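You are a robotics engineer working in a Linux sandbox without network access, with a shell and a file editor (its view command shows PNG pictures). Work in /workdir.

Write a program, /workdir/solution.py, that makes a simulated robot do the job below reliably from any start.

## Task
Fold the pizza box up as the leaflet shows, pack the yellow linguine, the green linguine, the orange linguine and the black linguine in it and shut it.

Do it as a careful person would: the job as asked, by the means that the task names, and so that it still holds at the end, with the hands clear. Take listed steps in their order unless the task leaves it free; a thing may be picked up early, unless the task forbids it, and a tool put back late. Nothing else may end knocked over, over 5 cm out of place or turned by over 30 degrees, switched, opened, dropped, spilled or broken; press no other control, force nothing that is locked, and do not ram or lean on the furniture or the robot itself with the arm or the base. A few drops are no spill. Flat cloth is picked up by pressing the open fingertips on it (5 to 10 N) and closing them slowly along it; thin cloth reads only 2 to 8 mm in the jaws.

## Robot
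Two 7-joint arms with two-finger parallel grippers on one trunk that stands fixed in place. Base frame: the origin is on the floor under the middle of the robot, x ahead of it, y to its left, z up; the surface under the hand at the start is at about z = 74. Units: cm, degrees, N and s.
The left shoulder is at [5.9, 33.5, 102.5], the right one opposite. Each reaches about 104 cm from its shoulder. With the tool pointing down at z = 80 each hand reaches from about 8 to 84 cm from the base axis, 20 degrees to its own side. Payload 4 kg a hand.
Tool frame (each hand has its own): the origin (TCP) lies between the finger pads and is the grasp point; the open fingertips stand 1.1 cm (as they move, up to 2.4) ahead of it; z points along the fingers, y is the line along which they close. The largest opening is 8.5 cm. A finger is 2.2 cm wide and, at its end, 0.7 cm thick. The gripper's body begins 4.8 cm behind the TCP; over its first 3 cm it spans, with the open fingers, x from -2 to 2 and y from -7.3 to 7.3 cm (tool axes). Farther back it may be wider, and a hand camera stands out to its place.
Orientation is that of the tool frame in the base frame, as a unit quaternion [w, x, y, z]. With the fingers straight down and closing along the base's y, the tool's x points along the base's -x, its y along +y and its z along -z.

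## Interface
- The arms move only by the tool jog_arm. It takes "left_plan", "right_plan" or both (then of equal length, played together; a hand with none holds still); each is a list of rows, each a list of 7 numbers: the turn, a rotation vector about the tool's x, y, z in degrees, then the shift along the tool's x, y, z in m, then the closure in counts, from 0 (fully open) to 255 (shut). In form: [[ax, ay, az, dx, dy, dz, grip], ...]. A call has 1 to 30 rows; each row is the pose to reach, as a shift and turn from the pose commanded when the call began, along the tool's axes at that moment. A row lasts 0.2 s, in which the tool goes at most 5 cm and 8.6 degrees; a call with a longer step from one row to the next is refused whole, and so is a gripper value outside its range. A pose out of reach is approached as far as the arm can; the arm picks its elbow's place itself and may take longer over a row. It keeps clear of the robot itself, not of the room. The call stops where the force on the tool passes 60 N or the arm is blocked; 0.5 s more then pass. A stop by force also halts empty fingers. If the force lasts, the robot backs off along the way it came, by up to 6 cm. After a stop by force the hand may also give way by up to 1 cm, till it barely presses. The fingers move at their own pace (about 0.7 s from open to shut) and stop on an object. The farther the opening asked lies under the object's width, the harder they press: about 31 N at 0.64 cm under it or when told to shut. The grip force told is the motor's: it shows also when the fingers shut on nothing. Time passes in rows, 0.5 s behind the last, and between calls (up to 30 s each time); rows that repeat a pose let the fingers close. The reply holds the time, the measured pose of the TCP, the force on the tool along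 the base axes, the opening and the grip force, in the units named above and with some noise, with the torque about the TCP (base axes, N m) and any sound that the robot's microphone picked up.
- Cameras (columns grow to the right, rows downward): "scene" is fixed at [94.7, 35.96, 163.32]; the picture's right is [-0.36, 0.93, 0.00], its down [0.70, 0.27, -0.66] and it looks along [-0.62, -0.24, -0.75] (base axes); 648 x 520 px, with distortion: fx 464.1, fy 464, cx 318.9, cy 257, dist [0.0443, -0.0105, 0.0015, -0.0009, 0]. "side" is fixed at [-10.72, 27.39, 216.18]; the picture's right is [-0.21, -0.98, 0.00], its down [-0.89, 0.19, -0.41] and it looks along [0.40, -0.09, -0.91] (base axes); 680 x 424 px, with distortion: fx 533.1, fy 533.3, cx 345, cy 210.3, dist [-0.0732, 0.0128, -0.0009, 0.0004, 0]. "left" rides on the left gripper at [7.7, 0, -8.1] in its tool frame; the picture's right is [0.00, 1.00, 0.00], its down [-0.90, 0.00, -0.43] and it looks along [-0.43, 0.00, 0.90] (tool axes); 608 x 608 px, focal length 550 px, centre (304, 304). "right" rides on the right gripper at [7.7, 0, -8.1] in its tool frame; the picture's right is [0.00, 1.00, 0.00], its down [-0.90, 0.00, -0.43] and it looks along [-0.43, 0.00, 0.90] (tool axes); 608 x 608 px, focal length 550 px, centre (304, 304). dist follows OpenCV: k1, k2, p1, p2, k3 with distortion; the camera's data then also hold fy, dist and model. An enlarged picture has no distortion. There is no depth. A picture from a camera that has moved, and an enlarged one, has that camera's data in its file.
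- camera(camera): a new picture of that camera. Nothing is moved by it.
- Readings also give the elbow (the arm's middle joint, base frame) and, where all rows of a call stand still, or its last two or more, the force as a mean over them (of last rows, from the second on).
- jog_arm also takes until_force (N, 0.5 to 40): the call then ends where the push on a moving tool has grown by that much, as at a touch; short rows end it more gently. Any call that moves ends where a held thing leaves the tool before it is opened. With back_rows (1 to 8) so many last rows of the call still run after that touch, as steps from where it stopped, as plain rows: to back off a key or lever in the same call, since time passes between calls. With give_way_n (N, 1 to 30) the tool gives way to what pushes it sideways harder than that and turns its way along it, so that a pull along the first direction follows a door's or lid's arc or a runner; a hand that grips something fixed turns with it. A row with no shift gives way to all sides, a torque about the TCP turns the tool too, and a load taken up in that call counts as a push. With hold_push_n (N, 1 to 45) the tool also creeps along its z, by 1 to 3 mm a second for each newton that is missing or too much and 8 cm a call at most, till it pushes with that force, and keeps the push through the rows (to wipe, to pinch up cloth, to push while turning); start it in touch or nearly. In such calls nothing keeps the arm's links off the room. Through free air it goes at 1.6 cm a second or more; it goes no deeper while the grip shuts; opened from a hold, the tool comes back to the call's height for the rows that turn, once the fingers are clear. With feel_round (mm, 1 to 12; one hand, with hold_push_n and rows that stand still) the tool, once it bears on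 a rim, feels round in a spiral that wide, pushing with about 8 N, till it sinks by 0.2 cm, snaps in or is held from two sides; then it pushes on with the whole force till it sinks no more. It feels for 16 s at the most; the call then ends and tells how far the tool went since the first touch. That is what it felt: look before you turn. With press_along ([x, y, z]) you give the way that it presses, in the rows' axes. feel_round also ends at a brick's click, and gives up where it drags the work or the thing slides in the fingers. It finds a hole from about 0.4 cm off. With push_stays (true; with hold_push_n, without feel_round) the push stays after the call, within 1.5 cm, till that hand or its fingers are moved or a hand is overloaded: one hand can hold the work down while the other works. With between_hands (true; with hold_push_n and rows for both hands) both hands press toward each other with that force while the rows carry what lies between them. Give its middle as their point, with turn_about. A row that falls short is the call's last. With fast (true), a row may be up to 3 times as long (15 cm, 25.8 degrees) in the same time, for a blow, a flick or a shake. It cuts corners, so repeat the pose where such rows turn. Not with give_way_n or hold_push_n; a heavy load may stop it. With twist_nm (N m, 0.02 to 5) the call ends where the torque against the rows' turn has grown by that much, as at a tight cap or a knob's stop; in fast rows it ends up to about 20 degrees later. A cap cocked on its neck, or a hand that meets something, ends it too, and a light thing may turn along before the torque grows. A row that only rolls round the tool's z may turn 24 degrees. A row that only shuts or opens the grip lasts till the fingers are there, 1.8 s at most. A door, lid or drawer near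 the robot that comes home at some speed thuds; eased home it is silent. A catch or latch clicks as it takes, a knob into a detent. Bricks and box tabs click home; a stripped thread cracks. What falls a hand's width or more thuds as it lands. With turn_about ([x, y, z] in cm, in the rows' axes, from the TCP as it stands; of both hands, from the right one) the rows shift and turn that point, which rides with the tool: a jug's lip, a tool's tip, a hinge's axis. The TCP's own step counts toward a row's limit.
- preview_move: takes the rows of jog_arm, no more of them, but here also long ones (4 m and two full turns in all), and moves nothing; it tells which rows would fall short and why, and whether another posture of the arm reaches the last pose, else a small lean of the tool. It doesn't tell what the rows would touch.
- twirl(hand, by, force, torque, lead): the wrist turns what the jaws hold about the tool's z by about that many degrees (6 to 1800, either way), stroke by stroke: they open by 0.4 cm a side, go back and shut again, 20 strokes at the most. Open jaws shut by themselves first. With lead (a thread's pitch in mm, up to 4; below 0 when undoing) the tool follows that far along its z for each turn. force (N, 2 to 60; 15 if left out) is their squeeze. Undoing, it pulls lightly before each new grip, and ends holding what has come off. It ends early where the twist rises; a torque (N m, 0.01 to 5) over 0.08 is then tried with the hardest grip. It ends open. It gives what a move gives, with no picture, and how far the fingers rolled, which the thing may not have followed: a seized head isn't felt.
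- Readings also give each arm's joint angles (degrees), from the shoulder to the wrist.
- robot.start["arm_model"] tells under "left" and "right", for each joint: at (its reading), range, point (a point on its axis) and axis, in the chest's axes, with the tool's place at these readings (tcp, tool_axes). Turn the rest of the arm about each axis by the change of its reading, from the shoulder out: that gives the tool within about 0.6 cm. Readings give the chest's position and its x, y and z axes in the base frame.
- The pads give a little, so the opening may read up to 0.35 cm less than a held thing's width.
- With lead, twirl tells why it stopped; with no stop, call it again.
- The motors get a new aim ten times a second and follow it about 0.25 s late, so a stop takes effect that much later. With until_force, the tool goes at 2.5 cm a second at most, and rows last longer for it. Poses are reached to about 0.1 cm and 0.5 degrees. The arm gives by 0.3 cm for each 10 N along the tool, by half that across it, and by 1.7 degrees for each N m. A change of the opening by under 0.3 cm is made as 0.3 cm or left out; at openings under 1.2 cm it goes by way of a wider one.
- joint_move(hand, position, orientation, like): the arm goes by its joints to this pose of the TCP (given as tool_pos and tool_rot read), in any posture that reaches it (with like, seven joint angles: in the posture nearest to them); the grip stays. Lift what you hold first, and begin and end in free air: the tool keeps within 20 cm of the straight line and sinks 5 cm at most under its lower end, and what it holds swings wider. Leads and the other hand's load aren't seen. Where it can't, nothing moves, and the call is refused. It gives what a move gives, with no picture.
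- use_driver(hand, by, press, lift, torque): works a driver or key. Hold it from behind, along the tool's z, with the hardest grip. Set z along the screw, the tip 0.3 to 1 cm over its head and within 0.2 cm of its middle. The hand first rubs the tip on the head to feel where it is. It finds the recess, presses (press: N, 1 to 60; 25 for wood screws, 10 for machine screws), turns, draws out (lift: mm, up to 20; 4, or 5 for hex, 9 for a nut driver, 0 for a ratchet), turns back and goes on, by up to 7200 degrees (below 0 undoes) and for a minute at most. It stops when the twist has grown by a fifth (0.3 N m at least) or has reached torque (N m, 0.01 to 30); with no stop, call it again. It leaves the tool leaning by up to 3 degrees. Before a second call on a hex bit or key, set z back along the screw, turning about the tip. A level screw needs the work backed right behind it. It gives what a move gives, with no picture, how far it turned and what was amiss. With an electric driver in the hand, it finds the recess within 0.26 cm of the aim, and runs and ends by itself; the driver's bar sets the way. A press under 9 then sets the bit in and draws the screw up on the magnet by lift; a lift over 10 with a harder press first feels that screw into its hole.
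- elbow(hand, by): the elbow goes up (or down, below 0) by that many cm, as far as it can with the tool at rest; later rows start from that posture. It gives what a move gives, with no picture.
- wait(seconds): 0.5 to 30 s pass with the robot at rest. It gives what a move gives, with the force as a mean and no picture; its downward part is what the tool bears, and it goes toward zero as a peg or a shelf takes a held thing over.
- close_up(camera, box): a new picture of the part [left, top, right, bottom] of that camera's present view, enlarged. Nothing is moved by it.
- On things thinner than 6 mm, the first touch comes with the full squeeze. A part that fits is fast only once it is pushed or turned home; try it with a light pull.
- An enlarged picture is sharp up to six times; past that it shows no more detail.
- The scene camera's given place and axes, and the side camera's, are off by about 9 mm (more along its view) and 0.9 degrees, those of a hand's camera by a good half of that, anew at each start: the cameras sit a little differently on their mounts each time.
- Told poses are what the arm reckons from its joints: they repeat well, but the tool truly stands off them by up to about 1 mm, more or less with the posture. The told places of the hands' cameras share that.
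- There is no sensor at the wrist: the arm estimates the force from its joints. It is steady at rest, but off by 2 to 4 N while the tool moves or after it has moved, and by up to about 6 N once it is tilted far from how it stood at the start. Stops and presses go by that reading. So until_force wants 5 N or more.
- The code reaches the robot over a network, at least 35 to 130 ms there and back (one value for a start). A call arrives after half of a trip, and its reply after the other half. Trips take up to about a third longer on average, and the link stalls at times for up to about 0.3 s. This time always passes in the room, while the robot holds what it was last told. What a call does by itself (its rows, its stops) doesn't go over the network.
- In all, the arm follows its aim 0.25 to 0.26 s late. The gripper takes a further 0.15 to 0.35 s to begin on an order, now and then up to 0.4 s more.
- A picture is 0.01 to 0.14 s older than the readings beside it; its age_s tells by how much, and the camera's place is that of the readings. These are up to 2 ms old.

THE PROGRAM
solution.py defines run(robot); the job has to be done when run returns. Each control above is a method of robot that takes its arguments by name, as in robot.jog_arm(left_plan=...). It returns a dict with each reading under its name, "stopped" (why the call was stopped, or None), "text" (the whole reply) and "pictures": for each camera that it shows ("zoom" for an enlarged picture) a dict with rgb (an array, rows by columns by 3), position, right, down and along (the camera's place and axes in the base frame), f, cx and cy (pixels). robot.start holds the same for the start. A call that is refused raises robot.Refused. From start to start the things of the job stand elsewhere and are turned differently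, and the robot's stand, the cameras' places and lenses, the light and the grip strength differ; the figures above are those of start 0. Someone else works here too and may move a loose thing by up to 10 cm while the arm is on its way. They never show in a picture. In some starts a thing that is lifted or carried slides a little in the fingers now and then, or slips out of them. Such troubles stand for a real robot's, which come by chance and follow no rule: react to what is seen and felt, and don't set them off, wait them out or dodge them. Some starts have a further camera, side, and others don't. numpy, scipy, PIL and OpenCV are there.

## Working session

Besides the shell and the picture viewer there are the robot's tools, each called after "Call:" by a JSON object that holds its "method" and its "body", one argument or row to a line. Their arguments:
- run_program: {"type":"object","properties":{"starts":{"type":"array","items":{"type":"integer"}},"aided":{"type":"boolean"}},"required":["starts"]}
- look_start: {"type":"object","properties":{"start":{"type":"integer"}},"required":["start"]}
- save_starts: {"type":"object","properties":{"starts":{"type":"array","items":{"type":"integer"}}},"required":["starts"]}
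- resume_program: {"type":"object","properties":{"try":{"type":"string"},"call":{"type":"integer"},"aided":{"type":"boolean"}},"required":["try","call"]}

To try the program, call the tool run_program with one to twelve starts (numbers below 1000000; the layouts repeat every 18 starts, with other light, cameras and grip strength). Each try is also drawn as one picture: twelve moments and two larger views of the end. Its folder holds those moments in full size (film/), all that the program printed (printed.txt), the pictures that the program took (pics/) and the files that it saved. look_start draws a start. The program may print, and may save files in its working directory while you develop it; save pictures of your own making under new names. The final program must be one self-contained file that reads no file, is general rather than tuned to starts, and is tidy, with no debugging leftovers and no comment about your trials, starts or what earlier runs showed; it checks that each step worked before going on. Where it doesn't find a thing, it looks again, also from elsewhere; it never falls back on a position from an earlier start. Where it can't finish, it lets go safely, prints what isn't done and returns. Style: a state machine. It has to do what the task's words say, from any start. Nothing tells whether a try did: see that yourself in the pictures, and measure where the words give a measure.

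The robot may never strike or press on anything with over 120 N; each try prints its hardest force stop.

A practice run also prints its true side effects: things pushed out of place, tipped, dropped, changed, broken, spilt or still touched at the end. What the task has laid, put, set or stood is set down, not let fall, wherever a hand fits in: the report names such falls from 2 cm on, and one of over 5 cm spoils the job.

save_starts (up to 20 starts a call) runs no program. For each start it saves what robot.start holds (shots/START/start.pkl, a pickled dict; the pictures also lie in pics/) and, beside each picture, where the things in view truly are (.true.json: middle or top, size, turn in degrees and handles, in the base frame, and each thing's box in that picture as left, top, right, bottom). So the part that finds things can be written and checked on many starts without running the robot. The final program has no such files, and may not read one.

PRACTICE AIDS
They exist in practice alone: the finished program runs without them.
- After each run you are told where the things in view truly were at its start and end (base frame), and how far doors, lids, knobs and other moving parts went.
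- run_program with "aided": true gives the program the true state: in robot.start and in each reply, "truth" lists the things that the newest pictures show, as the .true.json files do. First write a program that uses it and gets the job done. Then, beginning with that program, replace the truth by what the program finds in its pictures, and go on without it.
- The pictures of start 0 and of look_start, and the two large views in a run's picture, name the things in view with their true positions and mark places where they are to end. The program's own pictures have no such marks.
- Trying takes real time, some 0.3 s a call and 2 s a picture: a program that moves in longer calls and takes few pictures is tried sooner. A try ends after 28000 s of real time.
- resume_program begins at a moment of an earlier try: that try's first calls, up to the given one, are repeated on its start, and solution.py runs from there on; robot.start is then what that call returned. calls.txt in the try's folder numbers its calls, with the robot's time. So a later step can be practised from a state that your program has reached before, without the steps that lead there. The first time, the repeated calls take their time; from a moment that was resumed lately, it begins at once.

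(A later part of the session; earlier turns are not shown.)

Call:
{"method": "run_program", "body": {
  "starts": [74,189,190,191,192,193,194,195,196,197]
}}

```text
start 74: the program ran to its end; ended at 1041 s after 652 calls; force stops 0; side effects: none; picture: runs/078_start74/film.png
truly, at the start (base frame, cm): pizza box middle [47.7, -26.6, 74.1], turned 152.0 degrees; linguine middle [45.0, 14.1, 76.5], turned -132.0 degrees; pizza box inside top [47.6, -26.8, 74.3], turned 152.0 degrees; linguine middle [39.3, 7.7, 76.5], turned -62.0 degrees; linguine middle [51.9, 8.0, 76.5], turned 8.0 degrees; linguine middle [46.2, 1.6, 76.5], turned 78.0 degrees; pizza box left side middle [56.8, -31.4, 74.1], turned to 0.0 degrees (shut 90.0, open 0.0); pizza box left front ear middle [61.9, -21.6, 74.1], turned to -0.0 degrees (shut 90.0, open 0.0); pizza box left back ear middle [51.8, -40.9, 74.1], turned to 0.0 degrees (shut 90.0, open 0.0); pizza box front wall middle [52.7, -17.0, 74.1], turned to -0.0 degrees (shut 90.0, open 0.0); pizza box back wall middle [42.6, -36.2, 74.1], turned to -0.0 degrees (shut 90.0, open 0.0); pizza box wall top middle [53.9, -14.8, 74.1], turned to -0.0 degrees (shut 90.0, open 0.0); pasta nest board middle [45.6, 7.8, 74.5], turned 48.0 degrees; pizza box inner wall middle [55.0, -12.6, 74.1], turned to 0.0 degrees (shut 90.0, open 0.0); pizza box right side middle [38.5, -21.8, 74.1], turned to 0.0 degrees (shut 90.0, open 0.0); thumb nut middle [68.5, 20.0, 77.3], turned 90.0 degrees
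truly, at the end (base frame, cm): pizza box middle [47.2, -26.3, 74.1], turned 180.0 degrees; linguine middle [50.7, -29.9, 75.8], turned -92.0 degrees; pizza box inside top [47.2, -26.5, 74.3], turned 180.0 degrees; linguine middle [43.7, -29.8, 75.8], turned -51.0 degrees; linguine middle [50.3, -23.1, 75.8], turned 49.0 degrees; linguine middle [43.4, -23.1, 75.8], turned 78.0 degrees; pizza box wall top middle [47.3, -18.0, 78.5], turned to 90.0 degrees (shut 90.0, open 0.0); pizza box lid middle [47.2, -26.8, 78.2], turned to 92.3 degrees (shut 90.0, open 0.0); pizza box right front ear middle [41.8, -17.9, 76.3], turned to 89.5 degrees (shut 90.0, open 0.0); pizza box right lid wing middle [39.4, -26.5, 76.5], turned to 87.5 degrees (shut 90.0, open 0.0); pizza box right side middle [39.0, -26.2, 76.3], turned to 89.3 degrees (shut 90.0, open 0.0); pizza box inner wall middle [47.3, -18.3, 76.3], turned to 89.1 degrees (shut 90.0, open 0.0); pizza box front wall middle [47.3, -17.6, 76.3], turned to 89.3 degrees (shut 90.0, open 0.0); pizza box lid flap middle [47.3, -18.7, 76.1], turned to 87.9 degrees (shut 90.0, open 0.0); pizza box left front ear middle [52.7, -18.0, 76.3], turned to 89.5 degrees (shut 90.0, open 0.0); pizza box right back ear middle [41.4, -34.6, 76.3], turned to 89.5 degrees (shut 90.0, open 0.0)
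truly, parts that move: pizza box left side turns from 90 (shut) to 0 (open) degrees: 0 at the start, 0 to 134.7 on the way, 89.3 at the end; pizza box left front ear turns from 90 (shut) to 0 (open) degrees: -0 at the start, -1 to 140.4 on the way, 89.5 at the end; pizza box left back ear turns from 90 (shut) to 0 (open) degrees: 0 at the start, -1 to 142.1 on the way, 89.5 at the end; pizza box front wall turns from 90 (shut) to 0 (open) degrees: -0 at the start, -0.2 to 91.8 on the way, 89.3 at the end; pizza box back wall turns from 90 (shut) to 0 (open) degrees: -0 at the start, -0.9 to 90.6 on the way, 90.6 at the end; pizza box wall top turns from 90 (shut) to 0 (open) degrees: -0 at the start, -0.9 to 93.6 on the way, 90 at the end; pizza box inner wall turns from 90 (shut) to 0 (open) degrees: 0 at the start, 0 to 154.8 on the way, 89.1 at the end; pizza box right side turns from 90 (shut) to 0 (open) degrees: 0 at the start, 0 to 134.7 on the way, 89.3 at the end
pack: something is in the way of the left hand
the box is folded up, packed and shut

start 189: the program ran to its end; ended at 976 s after 612 calls; force stops 0; side effects: none; picture: runs/078_start189/film.png
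truly, at the start (base frame, cm): pizza box middle [44.9, -19.9, 74.1], turned 161.0 degrees; linguine middle [37.8, 10.3, 76.5], turned -38.0 degrees; pizza box inside top [44.8, -20.1, 74.3], turned 161.0 degrees; linguine middle [44.5, 5.0, 76.5], turned 32.0 degrees; linguine middle [43.5, 17.5, 76.5], turned 102.0 degrees; linguine middle [50.2, 12.2, 76.5], turned 172.0 degrees; pasta nest board middle [44.0, 11.3, 74.5], turned 142.0 degrees; press piston middle [60.5, 32.5, 75.4], turned 90.0 degrees; thumb nut middle [68.5, 25.0, 77.3], turned 90.0 degrees; thumb nut middle [68.5, 31.0, 77.3], turned 90.0 degrees; pizza box left side middle [54.6, -23.3, 74.1], turned to 0.0 degrees (shut 90.0, open 0.0); pizza box left back ear middle [51.1, -33.5, 74.1], turned to 0.0 degrees (shut 90.0, open 0.0); pizza box front wall middle [48.5, -9.7, 74.1], turned to -0.0 degrees (shut 90.0, open 0.0); pizza box left front ear middle [58.2, -12.9, 74.1], turned to -0.0 degrees (shut 90.0, open 0.0); pizza box back wall middle [41.3, -30.1, 74.1], turned to -0.0 degrees (shut 90.0, open 0.0); press spindle middle [75.5, 28.0, 78.2], turned 90.0 degrees
truly, at the end (base frame, cm): pizza box middle [47.2, -25.1, 74.1], turned -179.0 degrees; linguine middle [50.5, -28.6, 75.8], turned -12.0 degrees; pizza box inside top [47.2, -25.3, 74.3], turned -179.0 degrees; linguine middle [43.7, -28.7, 75.8], turned 57.0 degrees; linguine middle [50.4, -21.9, 75.8], turned 103.0 degrees; linguine middle [43.7, -22.2, 75.8], turned 174.0 degrees; pizza box wall top middle [47.1, -16.8, 78.5], turned to 85.3 degrees (shut 90.0, open 0.0); pizza box lid middle [47.2, -25.6, 78.1], turned to 92.2 degrees (shut 90.0, open 0.0); pizza box inner wall middle [47.1, -17.1, 76.4], turned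 to 95.2 degrees (shut 90.0, open 0.0); pizza box front wall middle [47.1, -16.4, 76.3], turned to 89.4 degrees (shut 90.0, open 0.0); pizza box lid flap middle [47.1, -17.5, 76.1], turned to 86.3 degrees (shut 90.0, open 0.0); pizza box left front ear middle [52.6, -16.7, 76.3], turned to 89.5 degrees (shut 90.0, open 0.0); pizza box right front ear middle [41.6, -16.9, 76.3], turned to 89.5 degrees (shut 90.0, open 0.0); pizza box left lid wing middle [55.0, -25.3, 76.5], turned to 87.5 degrees (shut 90.0, open 0.0); pizza box right lid wing middle [39.4, -25.5, 76.5], turned to 87.5 degrees (shut 90.0, open 0.0); pizza box left side middle [55.4, -25.0, 76.3], turned to 89.3 degrees (shut 90.0, open 0.0)
truly, parts that move: pizza box left side turns from 90 (shut) to 0 (open) degrees: 0 at the start, 0 to 134.2 on the way, 89.3 at the end; pizza box left back ear turns from 90 (shut) to 0 (open) degrees: 0 at the start, -0.2 to 139.2 on the way, 89.5 at the end; pizza box front wall turns from 90 (shut) to 0 (open) degrees: -0 at the start, -0.2 to 91.6 on the way, 89.4 at the end; pizza box left front ear turns from 90 (shut) to 0 (open) degrees: -0 at the start, -0.2 to 137.8 on the way, 89.5 at the end; pizza box back wall turns from 90 (shut) to 0 (open) degrees: -0 at the start, -1.1 to 38.4 on the way, 37.8 at the end; pizza box inner wall turns from 90 (shut) to 0 (open) degrees: 0 at the start, 0 to 154.8 on the way, 95.2 at the end; pizza box right side turns from 90 (shut) to 0 (open) degrees: 0 at the start, 0 to 136.2 on the way, 89.3 at the end; pizza box right back ear turns from 90 (shut) to 0 (open) degrees: 0 at the start, -3.8 to 136 on the way, 89.5 at the end
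the box is folded up, packed and shut

start 190: the program ran to its end; ended at 1060 s after 651 calls; force stops 0; side effects: none; picture: runs/078_start190/film.png
truly, at the start (base frame, cm): pizza box middle [43.6, -15.9, 74.1], turned -158.0 degrees; linguine middle [43.2, 13.7, 76.5], turned 28.0 degrees; pizza box inside top [43.6, -16.1, 74.3], turned -158.0 degrees; linguine middle [50.8, 17.8, 76.5], turned 98.0 degrees; linguine middle [38.8, 21.8, 76.5], turned 168.0 degrees; linguine middle [46.4, 25.9, 76.5], turned -122.0 degrees; pizza box left side middle [53.1, -12.0, 74.1], turned to 0.0 degrees (shut 90.0, open 0.0); pizza box left back ear middle [57.1, -22.0, 74.1], turned to 0.0 degrees (shut 90.0, open 0.0); pizza box back wall middle [47.6, -25.9, 74.1], turned to -0.0 degrees (shut 90.0, open 0.0); pizza box left front ear middle [49.0, -1.8, 74.1], turned to -0.0 degrees (shut 90.0, open 0.0); pizza box front wall middle [39.5, -5.9, 74.1], turned to -0.0 degrees (shut 90.0, open 0.0); pizza box leaflet middle [75.6, -22.8, 87.3], turned -78.0 degrees; pizza box wall top middle [38.6, -3.6, 74.1], turned to -0.0 degrees (shut 90.0, open 0.0); pasta nest board middle [44.8, 19.8, 74.5], turned -152.0 degrees; pizza box right side middle [34.0, -19.8, 74.1], turned to 0.0 degrees (shut 90.0, open 0.0); pizza box left lid wing middle [60.3, -32.2, 74.1], turned to 0.0 degrees (shut 90.0, open 0.0)
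truly, at the end (base frame, cm): pizza box middle [45.9, -23.8, 74.1], turned -176.0 degrees; linguine middle [49.4, -27.0, 75.8], turned 9.0 degrees; pizza box inside top [46.0, -24.0, 74.3], turned -176.0 degrees; linguine middle [42.9, -27.5, 75.8], turned 127.0 degrees; linguine middle [48.8, -20.4, 75.8], turned 143.0 degrees; linguine middle [42.1, -21.0, 75.8], turned -118.0 degrees; pizza box lid middle [46.0, -24.5, 78.4], turned to 92.2 degrees (shut 90.0, open 0.0); pizza box wall top middle [45.3, -15.5, 78.4], turned to 91.3 degrees (shut 90.0, open 0.0); pizza box right lid wing middle [38.2, -24.8, 76.8], turned to 87.4 degrees (shut 90.0, open 0.0); pizza box lid flap middle [45.4, -16.3, 76.7], turned to 87.4 degrees (shut 90.0, open 0.0); pizza box right side middle [37.8, -24.5, 76.3], turned to 89.4 degrees (shut 90.0, open 0.0); pizza box right front ear middle [39.9, -15.9, 76.3], turned to 89.5 degrees (shut 90.0, open 0.0); pizza box inner wall middle [45.3, -15.9, 76.3], turned to 87.7 degrees (shut 90.0, open 0.0); pizza box front wall middle [45.3, -15.2, 76.3], turned to 89.3 degrees (shut 90.0, open 0.0); pizza box left front ear middle [50.7, -15.1, 76.3], turned to 89.5 degrees (shut 90.0, open 0.0); pizza box right back ear middle [40.9, -32.6, 76.3], turned to 89.4 degrees (shut 90.0, open 0.0)
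truly, parts that move: pizza box left side turns from 90 (shut) to 0 (open) degrees: 0 at the start, 0 to 136.5 on the way, 89.4 at the end; pizza box left back ear turns from 90 (shut) to 0 (open) degrees: 0 at the start, -4.3 to 142.2 on the way, 89.4 at the end; pizza box back wall turns from 90 (shut) to 0 (open) degrees: -0 at the start, -1.3 to 40.4 on the way, 39.8 at the end; pizza box left front ear turns from 90 (shut) to 0 (open) degrees: -0 at the start, -4.3 to 141.6 on the way, 89.5 at the end; pizza box front wall turns from 90 (shut) to 0 (open) degrees: -0 at the start, -0.2 to 91.6 on the way, 89.3 at the end; pizza box wall top turns from 90 (shut) to 0 (open) degrees: -0 at the start, -0 to 94.3 on the way, 91.3 at the end; pizza box right side turns from 90 (shut) to 0 (open) degrees: 0 at the start, 0 to 136.3 on the way, 89.4 at the end; pizza box left lid wing turns from 90 (shut) to 0 (open) degrees: 0 at the start, 0 to 148.1 on the way, 87.4 at the end
the box is folded up, packed and shut

start 191: the program ran to its end; ended at 1041 s after 649 calls; force stops 0; side effects: none; picture: runs/078_start191/film.png
truly, at the start (base frame, cm): pizza box middle [46.4, -16.9, 74.1], turned 178.0 degrees; linguine middle [31.9, 12.0, 76.5], turned -23.0 degrees; pizza box inside top [46.4, -17.1, 74.3], turned 178.0 degrees; linguine middle [39.8, 8.6, 76.5], turned 47.0 degrees; linguine middle [35.6, 20.4, 76.5], turned 117.0 degrees; linguine middle [43.5, 17.0, 76.5], turned -173.0 degrees; thumb nut middle [63.5, 30.0, 77.3], turned 90.0 degrees; press piston middle [55.5, 37.5, 75.4], turned 90.0 degrees; thumb nut middle [63.5, 36.0, 77.3], turned 90.0 degrees; pasta nest board middle [37.7, 14.5, 74.5], turned 157.0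 degrees; pizza box back wall middle [46.0, -27.8, 74.1], turned to -0.0 degrees (shut 90.0, open 0.0); press spindle middle [70.5, 33.0, 78.2], turned 90.0 degrees; pizza box left back ear middle [56.3, -28.0, 74.1], turned to 0.0 degrees (shut 90.0, open 0.0); pizza box left side middle [56.7, -17.3, 74.1], turned to 0.0 degrees (shut 90.0, open 0.0); pizza box right back ear middle [35.8, -27.4, 74.1], turned to 0.0 degrees (shut 90.0, open 0.0); pizza box right side middle [36.0, -16.6, 74.1], turned to 0.0 degrees (shut 90.0, open 0.0)
truly, at the end (base frame, cm): pizza box middle [42.9, -22.7, 74.1], turned 180.0 degrees; linguine middle [46.2, -26.2, 75.8], turned -9.0 degrees; pizza box inside top [42.9, -22.9, 74.3], turned 180.0 degrees; linguine middle [39.5, -26.3, 75.8], turned 61.0 degrees; linguine middle [46.2, -19.5, 75.8], turned 115.0 degrees; linguine middle [39.3, -19.5, 75.8], turned -173.0 degrees; pizza box wall top middle [42.9, -14.4, 78.5], turned to 88.8 degrees (shut 90.0, open 0.0); pizza box lid middle [42.9, -23.3, 78.2], turned to 92.5 degrees (shut 90.0, open 0.0); pizza box inner wall middle [42.9, -14.8, 76.3], turned to 90.3 degrees (shut 90.0, open 0.0); pizza box lid flap middle [42.9, -15.1, 76.2], turned to 87.6 degrees (shut 90.0, open 0.0); pizza box left front ear middle [48.4, -14.4, 76.3], turned to 89.5 degrees (shut 90.0, open 0.0); pizza box front wall middle [42.9, -14.1, 76.3], turned to 89.3 degrees (shut 90.0, open 0.0); pizza box left lid wing middle [50.7, -23.1, 76.5], turned to 87.5 degrees (shut 90.0, open 0.0); pizza box left side middle [51.1, -22.8, 76.3], turned to 89.3 degrees (shut 90.0, open 0.0); pizza box right front ear middle [37.5, -14.4, 76.3], turned to 89.5 degrees (shut 90.0, open 0.0); pizza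 box right lid wing middle [35.1, -23.0, 76.5], turned to 87.5 degrees (shut 90.0, open 0.0)
truly, parts that move: pizza box back wall turns from 90 (shut) to 0 (open) degrees: -0 at the start, -1.3 to 40.7 on the way, 39.8 at the end; pizza box left back ear turns from 90 (shut) to 0 (open) degrees: 0 at the start, -1.7 to 143.7 on the way, 89.5 at the end; pizza box left side turns from 90 (shut) to 0 (open) degrees: 0 at the start, 0 to 135.1 on the way, 89.3 at the end; pizza box right back ear turns from 90 (shut) to 0 (open) degrees: 0 at the start, -4.7 to 139.3 on the way, 89.5 at the end; pizza box right side turns from 90 (shut) to 0 (open) degrees: 0 at the start, 0 to 136.6 on the way, 89.3 at the end; pizza box inner wall turns from 90 (shut) to 0 (open) degrees: 0 at the start, 0 to 154.8 on the way, 90.3 at the end; pizza box lid turns from 90 (shut) to 0 (open) degrees: 0 at the start, -0.4 to 92.5 on the way, 92.5 at the end; pizza box right lid wing turns from 90 (shut) to 0 (open) degrees: 0 at the start, 0 to 145.5 on the way, 87.5 at the end
the box is folded up, packed and shut

start 192: the program ran to its end; ended at 1017 s after 615 calls; force stops 0; side effects: none; picture: runs/078_start192/film.png
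truly, at the start (base frame, cm): pizza box middle [41.1, -21.6, 74.1], turned 173.0 degrees; linguine middle [51.0, 19.4, 76.5], turned -104.0 degrees; pizza box inside top [41.0, -21.8, 74.3], turned 173.0 degrees; linguine middle [48.9, 11.1, 76.5], turned -34.0 degrees; linguine middle [59.9, 17.1, 76.5], turned 36.0 degrees; linguine middle [57.8, 8.8, 76.5], turned 106.0 degrees; pizza box left back ear middle [50.0, -33.5, 74.1], turned to 0.0 degrees (shut 90.0, open 0.0); pizza box left side middle [51.3, -22.8, 74.1], turned to 0.0 degrees (shut 90.0, open 0.0); pizza box leaflet middle [78.8, -36.6, 87.3], turned -77.0 degrees; pizza box back wall middle [39.8, -32.4, 74.1], turned to -0.0 degrees (shut 90.0, open 0.0); pizza box left lid wing middle [47.8, -44.0, 74.1], turned to 0.0 degrees (shut 90.0, open 0.0); pizza box left front ear middle [52.6, -11.9, 74.1], turned to -0.0 degrees (shut 90.0, open 0.0); pizza box lid middle [38.5, -42.6, 74.1], turned to -0.0 degrees (shut 90.0, open 0.0); pizza box front wall middle [42.3, -10.9, 74.1], turned to -0.0 degrees (shut 90.0, open 0.0); pizza box wall top middle [42.6, -8.4, 74.1], turned to -0.0 degrees (shut 90.0, open 0.0); pasta nest board middle [54.4, 14.1, 74.5], turned 76.0 degrees
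truly, at the end (base frame, cm): pizza box middle [46.5, -19.9, 74.1], turned -180.0 degrees; linguine middle [50.2, -23.4, 75.8], turned -89.0 degrees; pizza box inside top [46.5, -20.0, 74.3], turned -180.0 degrees; linguine middle [43.2, -23.5, 75.8], turned -33.0 degrees; linguine middle [49.8, -16.8, 75.8], turned 52.0 degrees; linguine middle [43.2, -16.7, 75.8], turned 106.0 degrees; pizza box lid middle [46.5, -20.4, 78.2], turned to 92.3 degrees (shut 90.0, open 0.0); pizza box wall top middle [46.5, -11.5, 78.4], turned to 91.8 degrees (shut 90.0, open 0.0); pizza box right lid wing middle [38.8, -20.2, 76.5], turned to 87.5 degrees (shut 90.0, open 0.0); pizza box right side middle [38.4, -19.9, 76.3], turned to 89.5 degrees (shut 90.0, open 0.0); pizza box right front ear middle [41.0, -11.6, 76.3], turned to 89.5 degrees (shut 90.0, open 0.0); pizza box inner wall middle [46.5, -11.9, 76.3], turned to 87.2 degrees (shut 90.0, open 0.0); pizza box lid flap middle [46.5, -12.3, 76.2], turned to 87.8 degrees (shut 90.0, open 0.0); pizza box front wall middle [46.5, -11.2, 76.3], turned to 89.3 degrees (shut 90.0, open 0.0); pizza box left front ear middle [51.9, -11.5, 76.3], turned to 89.5 degrees (shut 90.0, open 0.0); pizza box right back ear middle [40.9, -28.3, 76.3], turned to 89.5 degrees (shut 90.0, open 0.0)
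truly, parts that move: pizza box left back ear turns from 90 (shut) to 0 (open) degrees: 0 at the start, -0.9 to 145.6 on the way, 89.5 at the end; pizza box left side turns from 90 (shut) to 0 (open) degrees: 0 at the start, 0 to 134.7 on the way, 89.5 at the end; pizza box back wall turns from 90 (shut) to 0 (open) degrees: -0 at the start, -1.4 to 40.4 on the way, 39.6 at the end; pizza box left lid wing turns from 90 (shut) to 0 (open) degrees: 0 at the start, 0 to 145.8 on the way, 87.5 at the end; pizza box left front ear turns from 90 (shut) to 0 (open) degrees: -0 at the start, -1 to 143.6 on the way, 89.5 at the end; pizza box lid turns from 90 (shut) to 0 (open) degrees: -0 at the start, -0.4 to 92.3 on the way, 92.3 at the end; pizza box front wall turns from 90 (shut) to 0 (open) degrees: -0 at the start, -0.2 to 91.7 on the way, 89.3 at the end; pizza box wall top turns from 90 (shut) to 0 (open) degrees: -0 at the start, -2 to 94.6 on the way, 91.8 at the end
the box is folded up, packed and shut

start 193: the program ran to its end; ended at 1005 s after 638 calls; force stops 0; side effects: none; picture: runs/078_start193/film.png
truly, at the start (base frame, cm): pizza box middle [34.5, -23.0, 74.1], turned 180.0 degrees; linguine middle [27.5, 19.0, 76.5], turned -77.0 degrees; pizza box inside top [34.5, -23.2, 74.3], turned 180.0 degrees; linguine middle [29.5, 10.7, 76.5], turned -7.0 degrees; linguine middle [36.5, 21.2, 76.5], turned 63.0 degrees; linguine middle [38.5, 12.8, 76.5], turned 133.0 degrees; thumb nut middle [58.5, 25.0, 77.3], turned 90.0 degrees; thumb nut middle [58.5, 31.0, 77.3], turned 90.0 degrees; press piston middle [50.5, 32.5, 75.4], turned 90.0 degrees; press spindle middle [65.5, 28.0, 78.2], turned 90.0 degrees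; pizza box left front ear middle [44.9, -12.0, 74.1], turned to -0.0 degrees (shut 90.0, open 0.0); press parts block middle [65.5, 28.0, 75.8], turned -90.0 degrees; pasta nest board middle [33.0, 15.9, 74.5], turned 103.0 degrees; pizza box left side middle [44.9, -23.1, 74.1], turned to 0.0 degrees (shut 90.0, open 0.0); press handle middle [72.5, 28.0, 78.1], turned -90.0 degrees; press bridge middle [50.0, 44.5, 74.7], turned -90.0 degrees
truly, at the end (base frame, cm): pizza box middle [39.2, -21.8, 74.1], turned -180.0 degrees; linguine middle [42.4, -25.3, 75.8], turned -76.0 degrees; pizza box inside top [39.2, -22.0, 74.3], turned -180.0 degrees; linguine middle [35.8, -25.4, 75.8], turned -12.0 degrees; linguine middle [42.3, -18.5, 75.8], turned 64.0 degrees; linguine middle [35.8, -18.6, 75.8], turned 133.0 degrees; pizza box lid middle [39.2, -22.3, 78.2], turned to 92.5 degrees (shut 90.0, open 0.0); pizza box wall top middle [39.1, -13.4, 78.5], turned to 85.0 degrees (shut 90.0, open 0.0); pizza box left lid wing middle [46.9, -22.1, 76.5], turned to 87.5 degrees (shut 90.0, open 0.0); pizza box left side middle [47.3, -21.8, 76.3], turned to 89.3 degrees (shut 90.0, open 0.0); pizza box left front ear middle [44.6, -13.4, 76.3], turned to 89.5 degrees (shut 90.0, open 0.0); pizza box inner wall middle [39.1, -13.8, 76.4], turned to 94.4 degrees (shut 90.0, open 0.0); pizza box lid flap middle [39.1, -14.2, 76.2], turned to 87.2 degrees (shut 90.0, open 0.0); pizza box front wall middle [39.1, -13.1, 76.3], turned to 89.4 degrees (shut 90.0, open 0.0); pizza box right front ear middle [33.7, -13.4, 76.3], turned to 89.5 degrees (shut 90.0, open 0.0); pizza box left back ear middle [44.9, -30.1, 76.3], turned to 89.5 degrees (shut 90.0, open 0.0)
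truly, parts that move: pizza box left front ear turns from 90 (shut) to 0 (open) degrees: -0 at the start, -1.2 to 144.3 on the way, 89.5 at the end; pizza box left side turns from 90 (shut) to 0 (open) degrees: 0 at the start, 0 to 134.8 on the way, 89.3 at the end; pizza box left back ear turns from 90 (shut) to 0 (open) degrees: 0 at the start, -1.1 to 143.9 on the way, 89.5 at the end; pizza box back wall turns from 90 (shut) to 0 (open) degrees: -0 at the start, -1.2 to 40.4 on the way, 39.6 at the end; pizza box front wall turns from 90 (shut) to 0 (open) degrees: -0 at the start, -0.3 to 90.8 on the way, 89.4 at the end; pizza box left lid wing turns from 90 (shut) to 0 (open) degrees: 0 at the start, 0 to 146.9 on the way, 87.5 at the end; pizza box lid turns from 90 (shut) to 0 (open) degrees: 0 at the start, -0.4 to 92.5 on the way, 92.5 at the end; pizza box lid flap turns from 90 (shut) to 0 (open) degrees: 0 at the start, 0 to 139.7 on the way, 87.2 at the end
the box is folded up, packed and shut

start 194: the program ran to its end; ended at 1042 s after 654 calls; force stops 0; side effects: none; picture: runs/078_start194/film.png
truly, at the start (base frame, cm): pizza box middle [40.3, -22.3, 74.1], turned -164.0 degrees; linguine middle [45.4, 13.0, 76.5], turned 106.0 degrees; pizza box inside top [40.4, -22.5, 74.3], turned -164.0 degrees; linguine middle [43.0, 21.3, 76.5], turned 176.0 degrees; linguine middle [36.5, 10.5, 76.5], turned -114.0 degrees; linguine middle [34.2, 18.8, 76.5], turned -44.0 degrees; thumb nut middle [58.5, 30.0, 77.3], turned 90.0 degrees; pizza box left back ear middle [53.3, -29.7, 74.1], turned to 0.0 degrees (shut 90.0, open 0.0); pizza box leaflet middle [72.1, -27.4, 87.3], turned -71.0 degrees; pizza box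 back wall middle [43.4, -32.7, 74.1], turned to -0.0 degrees (shut 90.0, open 0.0); pizza box left side middle [50.2, -19.4, 74.1], turned to 0.0 degrees (shut 90.0, open 0.0); pasta nest board middle [39.8, 15.9, 74.5], turned -74.0 degrees; thumb nut middle [58.5, 36.0, 77.3], turned 90.0 degrees; press spindle middle [65.5, 33.0, 78.2], turned 90.0 degrees; pizza box left lid wing middle [55.4, -40.2, 74.1], turned to 0.0 degrees (shut 90.0, open 0.0); press piston middle [50.5, 37.5, 75.4], turned 90.0 degrees
truly, at the end (base frame, cm): pizza box middle [39.3, -20.6, 74.1], turned 179.0 degrees; linguine middle [42.6, -24.2, 75.8], turned 100.0 degrees; pizza box inside top [39.3, -20.8, 74.3], turned 179.0 degrees; linguine middle [35.8, -23.9, 75.8], turned 170.0 degrees; linguine middle [42.7, -17.6, 75.8], turned -115.0 degrees; linguine middle [35.9, -17.5, 75.8], turned -45.0 degrees; pizza box lid middle [39.3, -21.2, 78.2], turned to 92.3 degrees (shut 90.0, open 0.0); pizza box wall top middle [39.4, -12.3, 78.5], turned to 84.3 degrees (shut 90.0, open 0.0); pizza box right lid wing middle [31.6, -20.9, 76.5], turned to 87.5 degrees (shut 90.0, open 0.0); pizza box right side middle [31.2, -20.6, 76.3], turned to 89.3 degrees (shut 90.0, open 0.0); pizza box right front ear middle [34.0, -12.2, 76.3], turned to 89.5 degrees (shut 90.0, open 0.0); pizza box inner wall middle [39.4, -12.6, 76.4], turned to 95.9 degrees (shut 90.0, open 0.0); pizza box lid flap middle [39.4, -13.0, 76.2], turned to 86.5 degrees (shut 90.0, open 0.0); pizza box front wall middle [39.4, -12.0, 76.3], turned to 89.4 degrees (shut 90.0, open 0.0); pizza box left front ear middle [44.9, -12.4, 76.3], turned to 89.5 degrees (shut 90.0, open 0.0); pizza box right back ear middle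 [33.5, -28.9, 76.3], turned to 89.5 degrees (shut 90.0, open 0.0)
truly, parts that move: pizza box left back ear turns from 90 (shut) to 0 (open) degrees: 0 at the start, -0.9 to 142.8 on the way, 89.5 at the end; pizza box back wall turns from 90 (shut) to 0 (open) degrees: -0 at the start, -1.2 to 40 on the way, 39.3 at the end; pizza box left side turns from 90 (shut) to 0 (open) degrees: 0 at the start, 0 to 134.6 on the way, 89.3 at the end; pizza box left lid wing turns from 90 (shut) to 0 (open) degrees: 0 at the start, 0 to 145.7 on the way, 87.5 at the end; pizza box front wall turns from 90 (shut) to 0 (open) degrees: -0 at the start, -0.3 to 91.5 on the way, 89.4 at the end; pizza box left front ear turns from 90 (shut) to 0 (open) degrees: -0 at the start, -0.9 to 140.5 on the way, 89.5 at the end; pizza box right side turns from 90 (shut) to 0 (open) degrees: 0 at the start, 0 to 136.8 on the way, 89.3 at the end; pizza box lid turns from 90 (shut) to 0 (open) degrees: 0 at the start, -0.4 to 92.3 on the way, 92.3 at the end
the box is folded up, packed and shut

start 195: the program ran to its end; ended at 1020 s after 643 calls; force stops 0; side effects: none; picture: runs/078_start195/film.png
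truly, at the start (base frame, cm): pizza box middle [44.5, -15.8, 74.1], turned -179.0 degrees; linguine middle [49.5, 26.0, 76.5], turned -114.0 degrees; pizza box inside top [44.6, -15.9, 74.3], turned -179.0 degrees; linguine middle [46.0, 18.2, 76.5], turned -44.0 degrees; linguine middle [57.9, 22.2, 76.5], turned 26.0 degrees; linguine middle [54.3, 14.4, 76.5], turned 96.0 degrees; pizza box left side middle [54.9, -15.5, 74.1], turned to 0.0 degrees (shut 90.0, open 0.0); pizza box left front ear middle [54.6, -4.5, 74.1], turned to -0.0 degrees (shut 90.0, open 0.0); pizza box left back ear middle [55.1, -26.3, 74.1], turned to 0.0 degrees (shut 90.0, open 0.0); pizza box front wall middle [44.3, -4.9, 74.1], turned to -0.0 degrees (shut 90.0, open 0.0); pizza box back wall middle [44.8, -26.6, 74.1], turned to -0.0 degrees (shut 90.0, open 0.0); pizza box wall top middle [44.2, -2.5, 74.1], turned to -0.0 degrees (shut 90.0, open 0.0); pasta nest board middle [51.9, 20.2, 74.5], turned 66.0 degrees; pizza box inner wall middle [44.2, 0.0, 74.1], turned to 0.0 degrees (shut 90.0, open 0.0); pizza box leaflet middle [75.2, -27.2, 87.3], turned -73.0 degrees; pizza box right side middle [34.2, -16.0, 74.1], turned to 0.0 degrees (shut 90.0, open 0.0)
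truly, at the end (base frame, cm): pizza box middle [45.7, -24.9, 74.1], turned -174.0 degrees; linguine middle [49.6, -28.2, 75.8], turned -83.0 degrees; pizza box inside top [45.7, -25.1, 74.3], turned -174.0 degrees; linguine middle [42.4, -28.7, 75.8], turned -38.0 degrees; linguine middle [48.5, -21.6, 75.8], turned 28.0 degrees; linguine middle [42.0, -22.2, 75.8], turned 101.0 degrees; pizza box wall top middle [44.8, -16.6, 78.5], turned to 84.8 degrees (shut 90.0, open 0.0); pizza box lid middle [45.7, -25.4, 78.1], turned to 92.2 degrees (shut 90.0, open 0.0); pizza box inner wall middle [44.9, -16.9, 76.4], turned to 95.7 degrees (shut 90.0, open 0.0); pizza box front wall middle [44.8, -16.3, 76.3], turned to 89.4 degrees (shut 90.0, open 0.0); pizza box lid flap middle [44.9, -17.3, 76.1], turned to 86.3 degrees (shut 90.0, open 0.0); pizza box left front ear middle [50.3, -16.1, 76.3], turned to 89.5 degrees (shut 90.0, open 0.0); pizza box right front ear middle [39.4, -17.2, 76.3], turned to 89.5 degrees (shut 90.0, open 0.0); pizza box left lid wing middle [53.5, -24.4, 76.5], turned to 87.5 degrees (shut 90.0, open 0.0); pizza box left side middle [53.8, -24.1, 76.3], turned to 89.3 degrees (shut 90.0, open 0.0); pizza box right lid wing middle [38.0, -26.0, 76.5], turned to 87.5 degrees (shut 90.0, open 0.0)
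truly, parts that move: pizza box left side turns from 90 (shut) to 0 (open) degrees: 0 at the start, 0 to 135 on the way, 89.3 at the end; pizza box left front ear turns from 90 (shut) to 0 (open) degrees: -0 at the start, -1.4 to 141.6 on the way, 89.5 at the end; pizza box left back ear turns from 90 (shut) to 0 (open) degrees: 0 at the start, -1.4 to 138.1 on the way, 89.5 at the end; pizza box front wall turns from 90 (shut) to 0 (open) degrees: -0 at the start, -0.3 to 91.4 on the way, 89.4 at the end; pizza box back wall turns from 90 (shut) to 0 (open) degrees: -0 at the start, -1.2 to 39.1 on the way, 38.2 at the end; pizza box wall top turns from 90 (shut) to 0 (open) degrees: -0 at the start, -0 to 94.1 on the way, 84.8 at the end; pizza box inner wall turns from 90 (shut) to 0 (open) degrees: 0 at the start, 0 to 154.8 on the way, 95.7 at the end; pizza box right side turns from 90 (shut) to 0 (open) degrees: 0 at the start, 0 to 136.9 on the way, 89.3 at the end
the box is folded up, packed and shut

start 196: the program ran to its end; ended at 983 s after 629 calls; force stops 0; side effects: none; picture: runs/078_start196/film.png
truly, at the start (base frame, cm): pizza box middle [57.2, -24.3, 74.1], turned 156.0 degrees; linguine middle [47.5, 12.2, 76.5], turned -86.0 degrees; pizza box inside top [57.1, -24.5, 74.3], turned 156.0 degrees; linguine middle [48.2, 3.6, 76.5], turned -16.0 degrees; linguine middle [56.7, 12.9, 76.5], turned 54.0 degrees; linguine middle [57.4, 4.3, 76.5], turned 124.0 degrees; pizza box back wall middle [52.8, -34.2, 74.1], turned to -0.0 degrees (shut 90.0, open 0.0); pasta nest board middle [52.4, 8.3, 74.5], turned 94.0 degrees; pizza box right back ear middle [43.4, -30.1, 74.1], turned to 0.0 degrees (shut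 90.0, open 0.0); pizza box right side middle [47.7, -20.2, 74.1], turned to 0.0 degrees (shut 90.0, open 0.0); pizza box left back ear middle [62.3, -38.3, 74.1], turned to 0.0 degrees (shut 90.0, open 0.0); pizza box left side middle [66.6, -28.5, 74.1], turned to 0.0 degrees (shut 90.0, open 0.0); pizza box lid middle [48.7, -43.7, 74.1], turned to 0.0 degrees (shut 90.0, open 0.0); pizza box right lid wing middle [40.0, -40.2, 74.1], turned to 0.0 degrees (shut 90.0, open 0.0); pizza box left lid wing middle [57.1, -47.7, 74.1], turned to 0.0 degrees (shut 90.0, open 0.0); pizza box front wall middle [61.5, -14.4, 74.1], turned to -0.0 degrees (shut 90.0, open 0.0)
truly, at the end (base frame, cm): pizza box middle [47.2, -25.8, 74.1], turned -180.0 degrees; linguine middle [50.3, -29.0, 75.8], turned -88.0 degrees; pizza box inside top [47.2, -26.0, 74.3], turned -180.0 degrees; linguine middle [44.1, -29.2, 75.8], turned -16.0 degrees; linguine middle [43.9, -22.4, 75.8], turned 124.0 degrees; pizza box wall top middle [47.1, -17.5, 78.5], turned to 87.3 degrees (shut 90.0, open 0.0); pizza box lid middle [47.2, -26.3, 78.1], turned to 92.2 degrees (shut 90.0, open 0.0); pizza box inner wall middle [47.1, -17.8, 76.4], turned to 93.1 degrees (shut 90.0, open 0.0); pizza box front wall middle [47.1, -17.1, 76.3], turned to 89.4 degrees (shut 90.0, open 0.0); pizza box lid flap middle [47.1, -18.1, 76.1], turned to 86.4 degrees (shut 90.0, open 0.0); pizza box right front ear middle [41.6, -17.5, 76.3], turned to 89.5 degrees (shut 90.0, open 0.0); pizza box left front ear middle [52.6, -17.4, 76.3], turned to 89.5 degrees (shut 90.0, open 0.0); pizza box right lid wing middle [39.4, -26.1, 76.5], turned to 87.5 degrees (shut 90.0, open 0.0); pizza box left lid wing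 middle [54.9, -26.0, 76.5], turned to 87.5 degrees (shut 90.0, open 0.0); pizza box right side middle [39.0, -25.9, 76.3], turned to 89.3 degrees (shut 90.0, open 0.0); pizza box left side middle [55.3, -25.8, 76.3], turned to 89.3 degrees (shut 90.0, open 0.0)
truly, parts that move: pizza box back wall turns from 90 (shut) to 0 (open) degrees: -0 at the start, -1.3 to 40.1 on the way, 39.3 at the end; pizza box right back ear turns from 90 (shut) to 0 (open) degrees: 0 at the start, -1.6 to 138.9 on the way, 89.5 at the end; pizza box right side turns from 90 (shut) to 0 (open) degrees: 0 at the start, 0 to 135.1 on the way, 89.3 at the end; pizza box left back ear turns from 90 (shut) to 0 (open) degrees: 0 at the start, -0.8 to 139.3 on the way, 89.5 at the end; pizza box left side turns from 90 (shut) to 0 (open) degrees: 0 at the start, 0 to 134.6 on the way, 89.3 at the end; pizza box lid turns from 90 (shut) to 0 (open) degrees: 0 at the start, -0.4 to 92.3 on the way, 92.2 at the end; pizza box right lid wing turns from 90 (shut) to 0 (open) degrees: 0 at the start, 0 to 141.7 on the way, 87.5 at the end; pizza box left lid wing turns from 90 (shut) to 0 (open) degrees: 0 at the start, 0 to 144.3 on the way, 87.5 at the end
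the box is folded up, packed and shut

start 197: the program ran to its end; ended at 1020 s after 639 calls; force stops 0; side effects: none; picture: runs/078_start197/film.png
truly, at the start (base frame, cm): pizza box middle [39.8, -17.9, 74.1], turned 170.0 degrees; linguine middle [28.1, 17.8, 76.5], turned -114.0 degrees; pizza box inside top [39.8, -18.1, 74.3], turned 170.0 degrees; linguine middle [24.6, 9.9, 76.5], turned -44.0 degrees; linguine middle [36.5, 14.0, 76.5], turned 26.0 degrees; linguine middle [33.0, 6.2, 76.5], turned 96.0 degrees; thumb nut middle [58.5, 25.0, 77.3], turned 90.0 degrees; press spindle middle [65.5, 28.0, 78.2], turned 90.0 degrees; thumb nut middle [58.5, 31.0, 77.3], turned 90.0 degrees; pizza box leaflet middle [65.7, -29.6, 87.3], turned -98.0 degrees; press piston middle [50.5, 32.5, 75.4], turned 90.0 degrees; press parts block middle [65.5, 28.0, 75.8], turned -90.0 degrees; napkin middle [68.1, 4.7, 75.7], its own corners [[72.5, 7.3, 74.1], [77.5, 1.0, 74.1], [65.9, -1.8, 74.1], [61.5, 13.5, 74.1]], 27% lying open; pizza box left side middle [50.0, -19.7, 74.1], turned to 0.0 degrees (shut 90.0, open 0.0); press handle middle [72.5, 28.0, 78.1], turned -90.0 degrees; pizza box left back ear middle [48.1, -30.3, 74.1], turned to 0.0 degrees (shut 90.0, open 0.0)
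truly, at the end (base frame, cm): pizza box middle [37.8, -23.3, 74.1], turned 176.0 degrees; linguine middle [40.8, -27.1, 75.8], turned 166.0 degrees; pizza box inside top [37.8, -23.4, 74.3], turned 176.0 degrees; linguine middle [34.3, -26.5, 75.8], turned -48.0 degrees; linguine middle [41.3, -20.3, 75.8], turned 48.0 degrees; linguine middle [34.5, -19.9, 75.8], turned 92.0 degrees; pizza box lid middle [37.8, -23.8, 78.1], turned to 92.3 degrees (shut 90.0, open 0.0); pizza box wall top middle [38.4, -14.9, 78.5], turned to 86.4 degrees (shut 90.0, open 0.0); pizza box right lid wing middle [30.0, -23.0, 76.5], turned to 87.5 degrees (shut 90.0, open 0.0); pizza box right side middle [29.7, -22.7, 76.3], turned to 89.3 degrees (shut 90.0, open 0.0); pizza box right front ear middle [33.0, -14.5, 76.3], turned to 89.5 degrees (shut 90.0, open 0.0); pizza box inner wall middle [38.4, -15.3, 76.4], turned to 94.1 degrees (shut 90.0, open 0.0); pizza box lid flap middle [38.4, -15.6, 76.1], turned to 86.2 degrees (shut 90.0, open 0.0); pizza box front wall middle [38.4, -14.6, 76.3], turned to 89.4 degrees (shut 90.0, open 0.0); pizza box left front ear middle [43.9, -15.3, 76.3], turned to 89.5 degrees (shut 90.0, open 0.0); pizza box right back ear middle [31.5, -31.2, 76.3], turned to 89.5 degrees (shut 90.0, open 0.0)
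truly, parts that move: pizza box left side turns from 90 (shut) to 0 (open) degrees: 0 at the start, 0 to 134.2 on the way, 89.3 at the end; pizza box left back ear turns from 90 (shut) to 0 (open) degrees: 0 at the start, -0.2 to 144.2 on the way, 89.5 at the end; pizza box inner wall turns from 90 (shut) to 0 (open) degrees: 0 at the start, 0 to 154.8 on the way, 94.1 at the end; pizza box wall top turns from 90 (shut) to 0 (open) degrees: -0 at the start, -0.2 to 94.4 on the way, 86.4 at the end; pizza box back wall turns from 90 (shut) to 0 (open) degrees: -0 at the start, -1.2 to 39.5 on the way, 38.9 at the end; pizza box left front ear turns from 90 (shut) to 0 (open) degrees: -0 at the start, -0.2 to 139.3 on the way, 89.5 at the end; pizza box left lid wing turns from 90 (shut) to 0 (open) degrees: 0 at the start, 0 to 146.5 on the way, 87.5 at the end; pizza box lid turns from 90 (shut) to 0 (open) degrees: 0 at the start, -0.6 to 92.3 on the way, 92.3 at the end
the box is folded up, packed and shut
```

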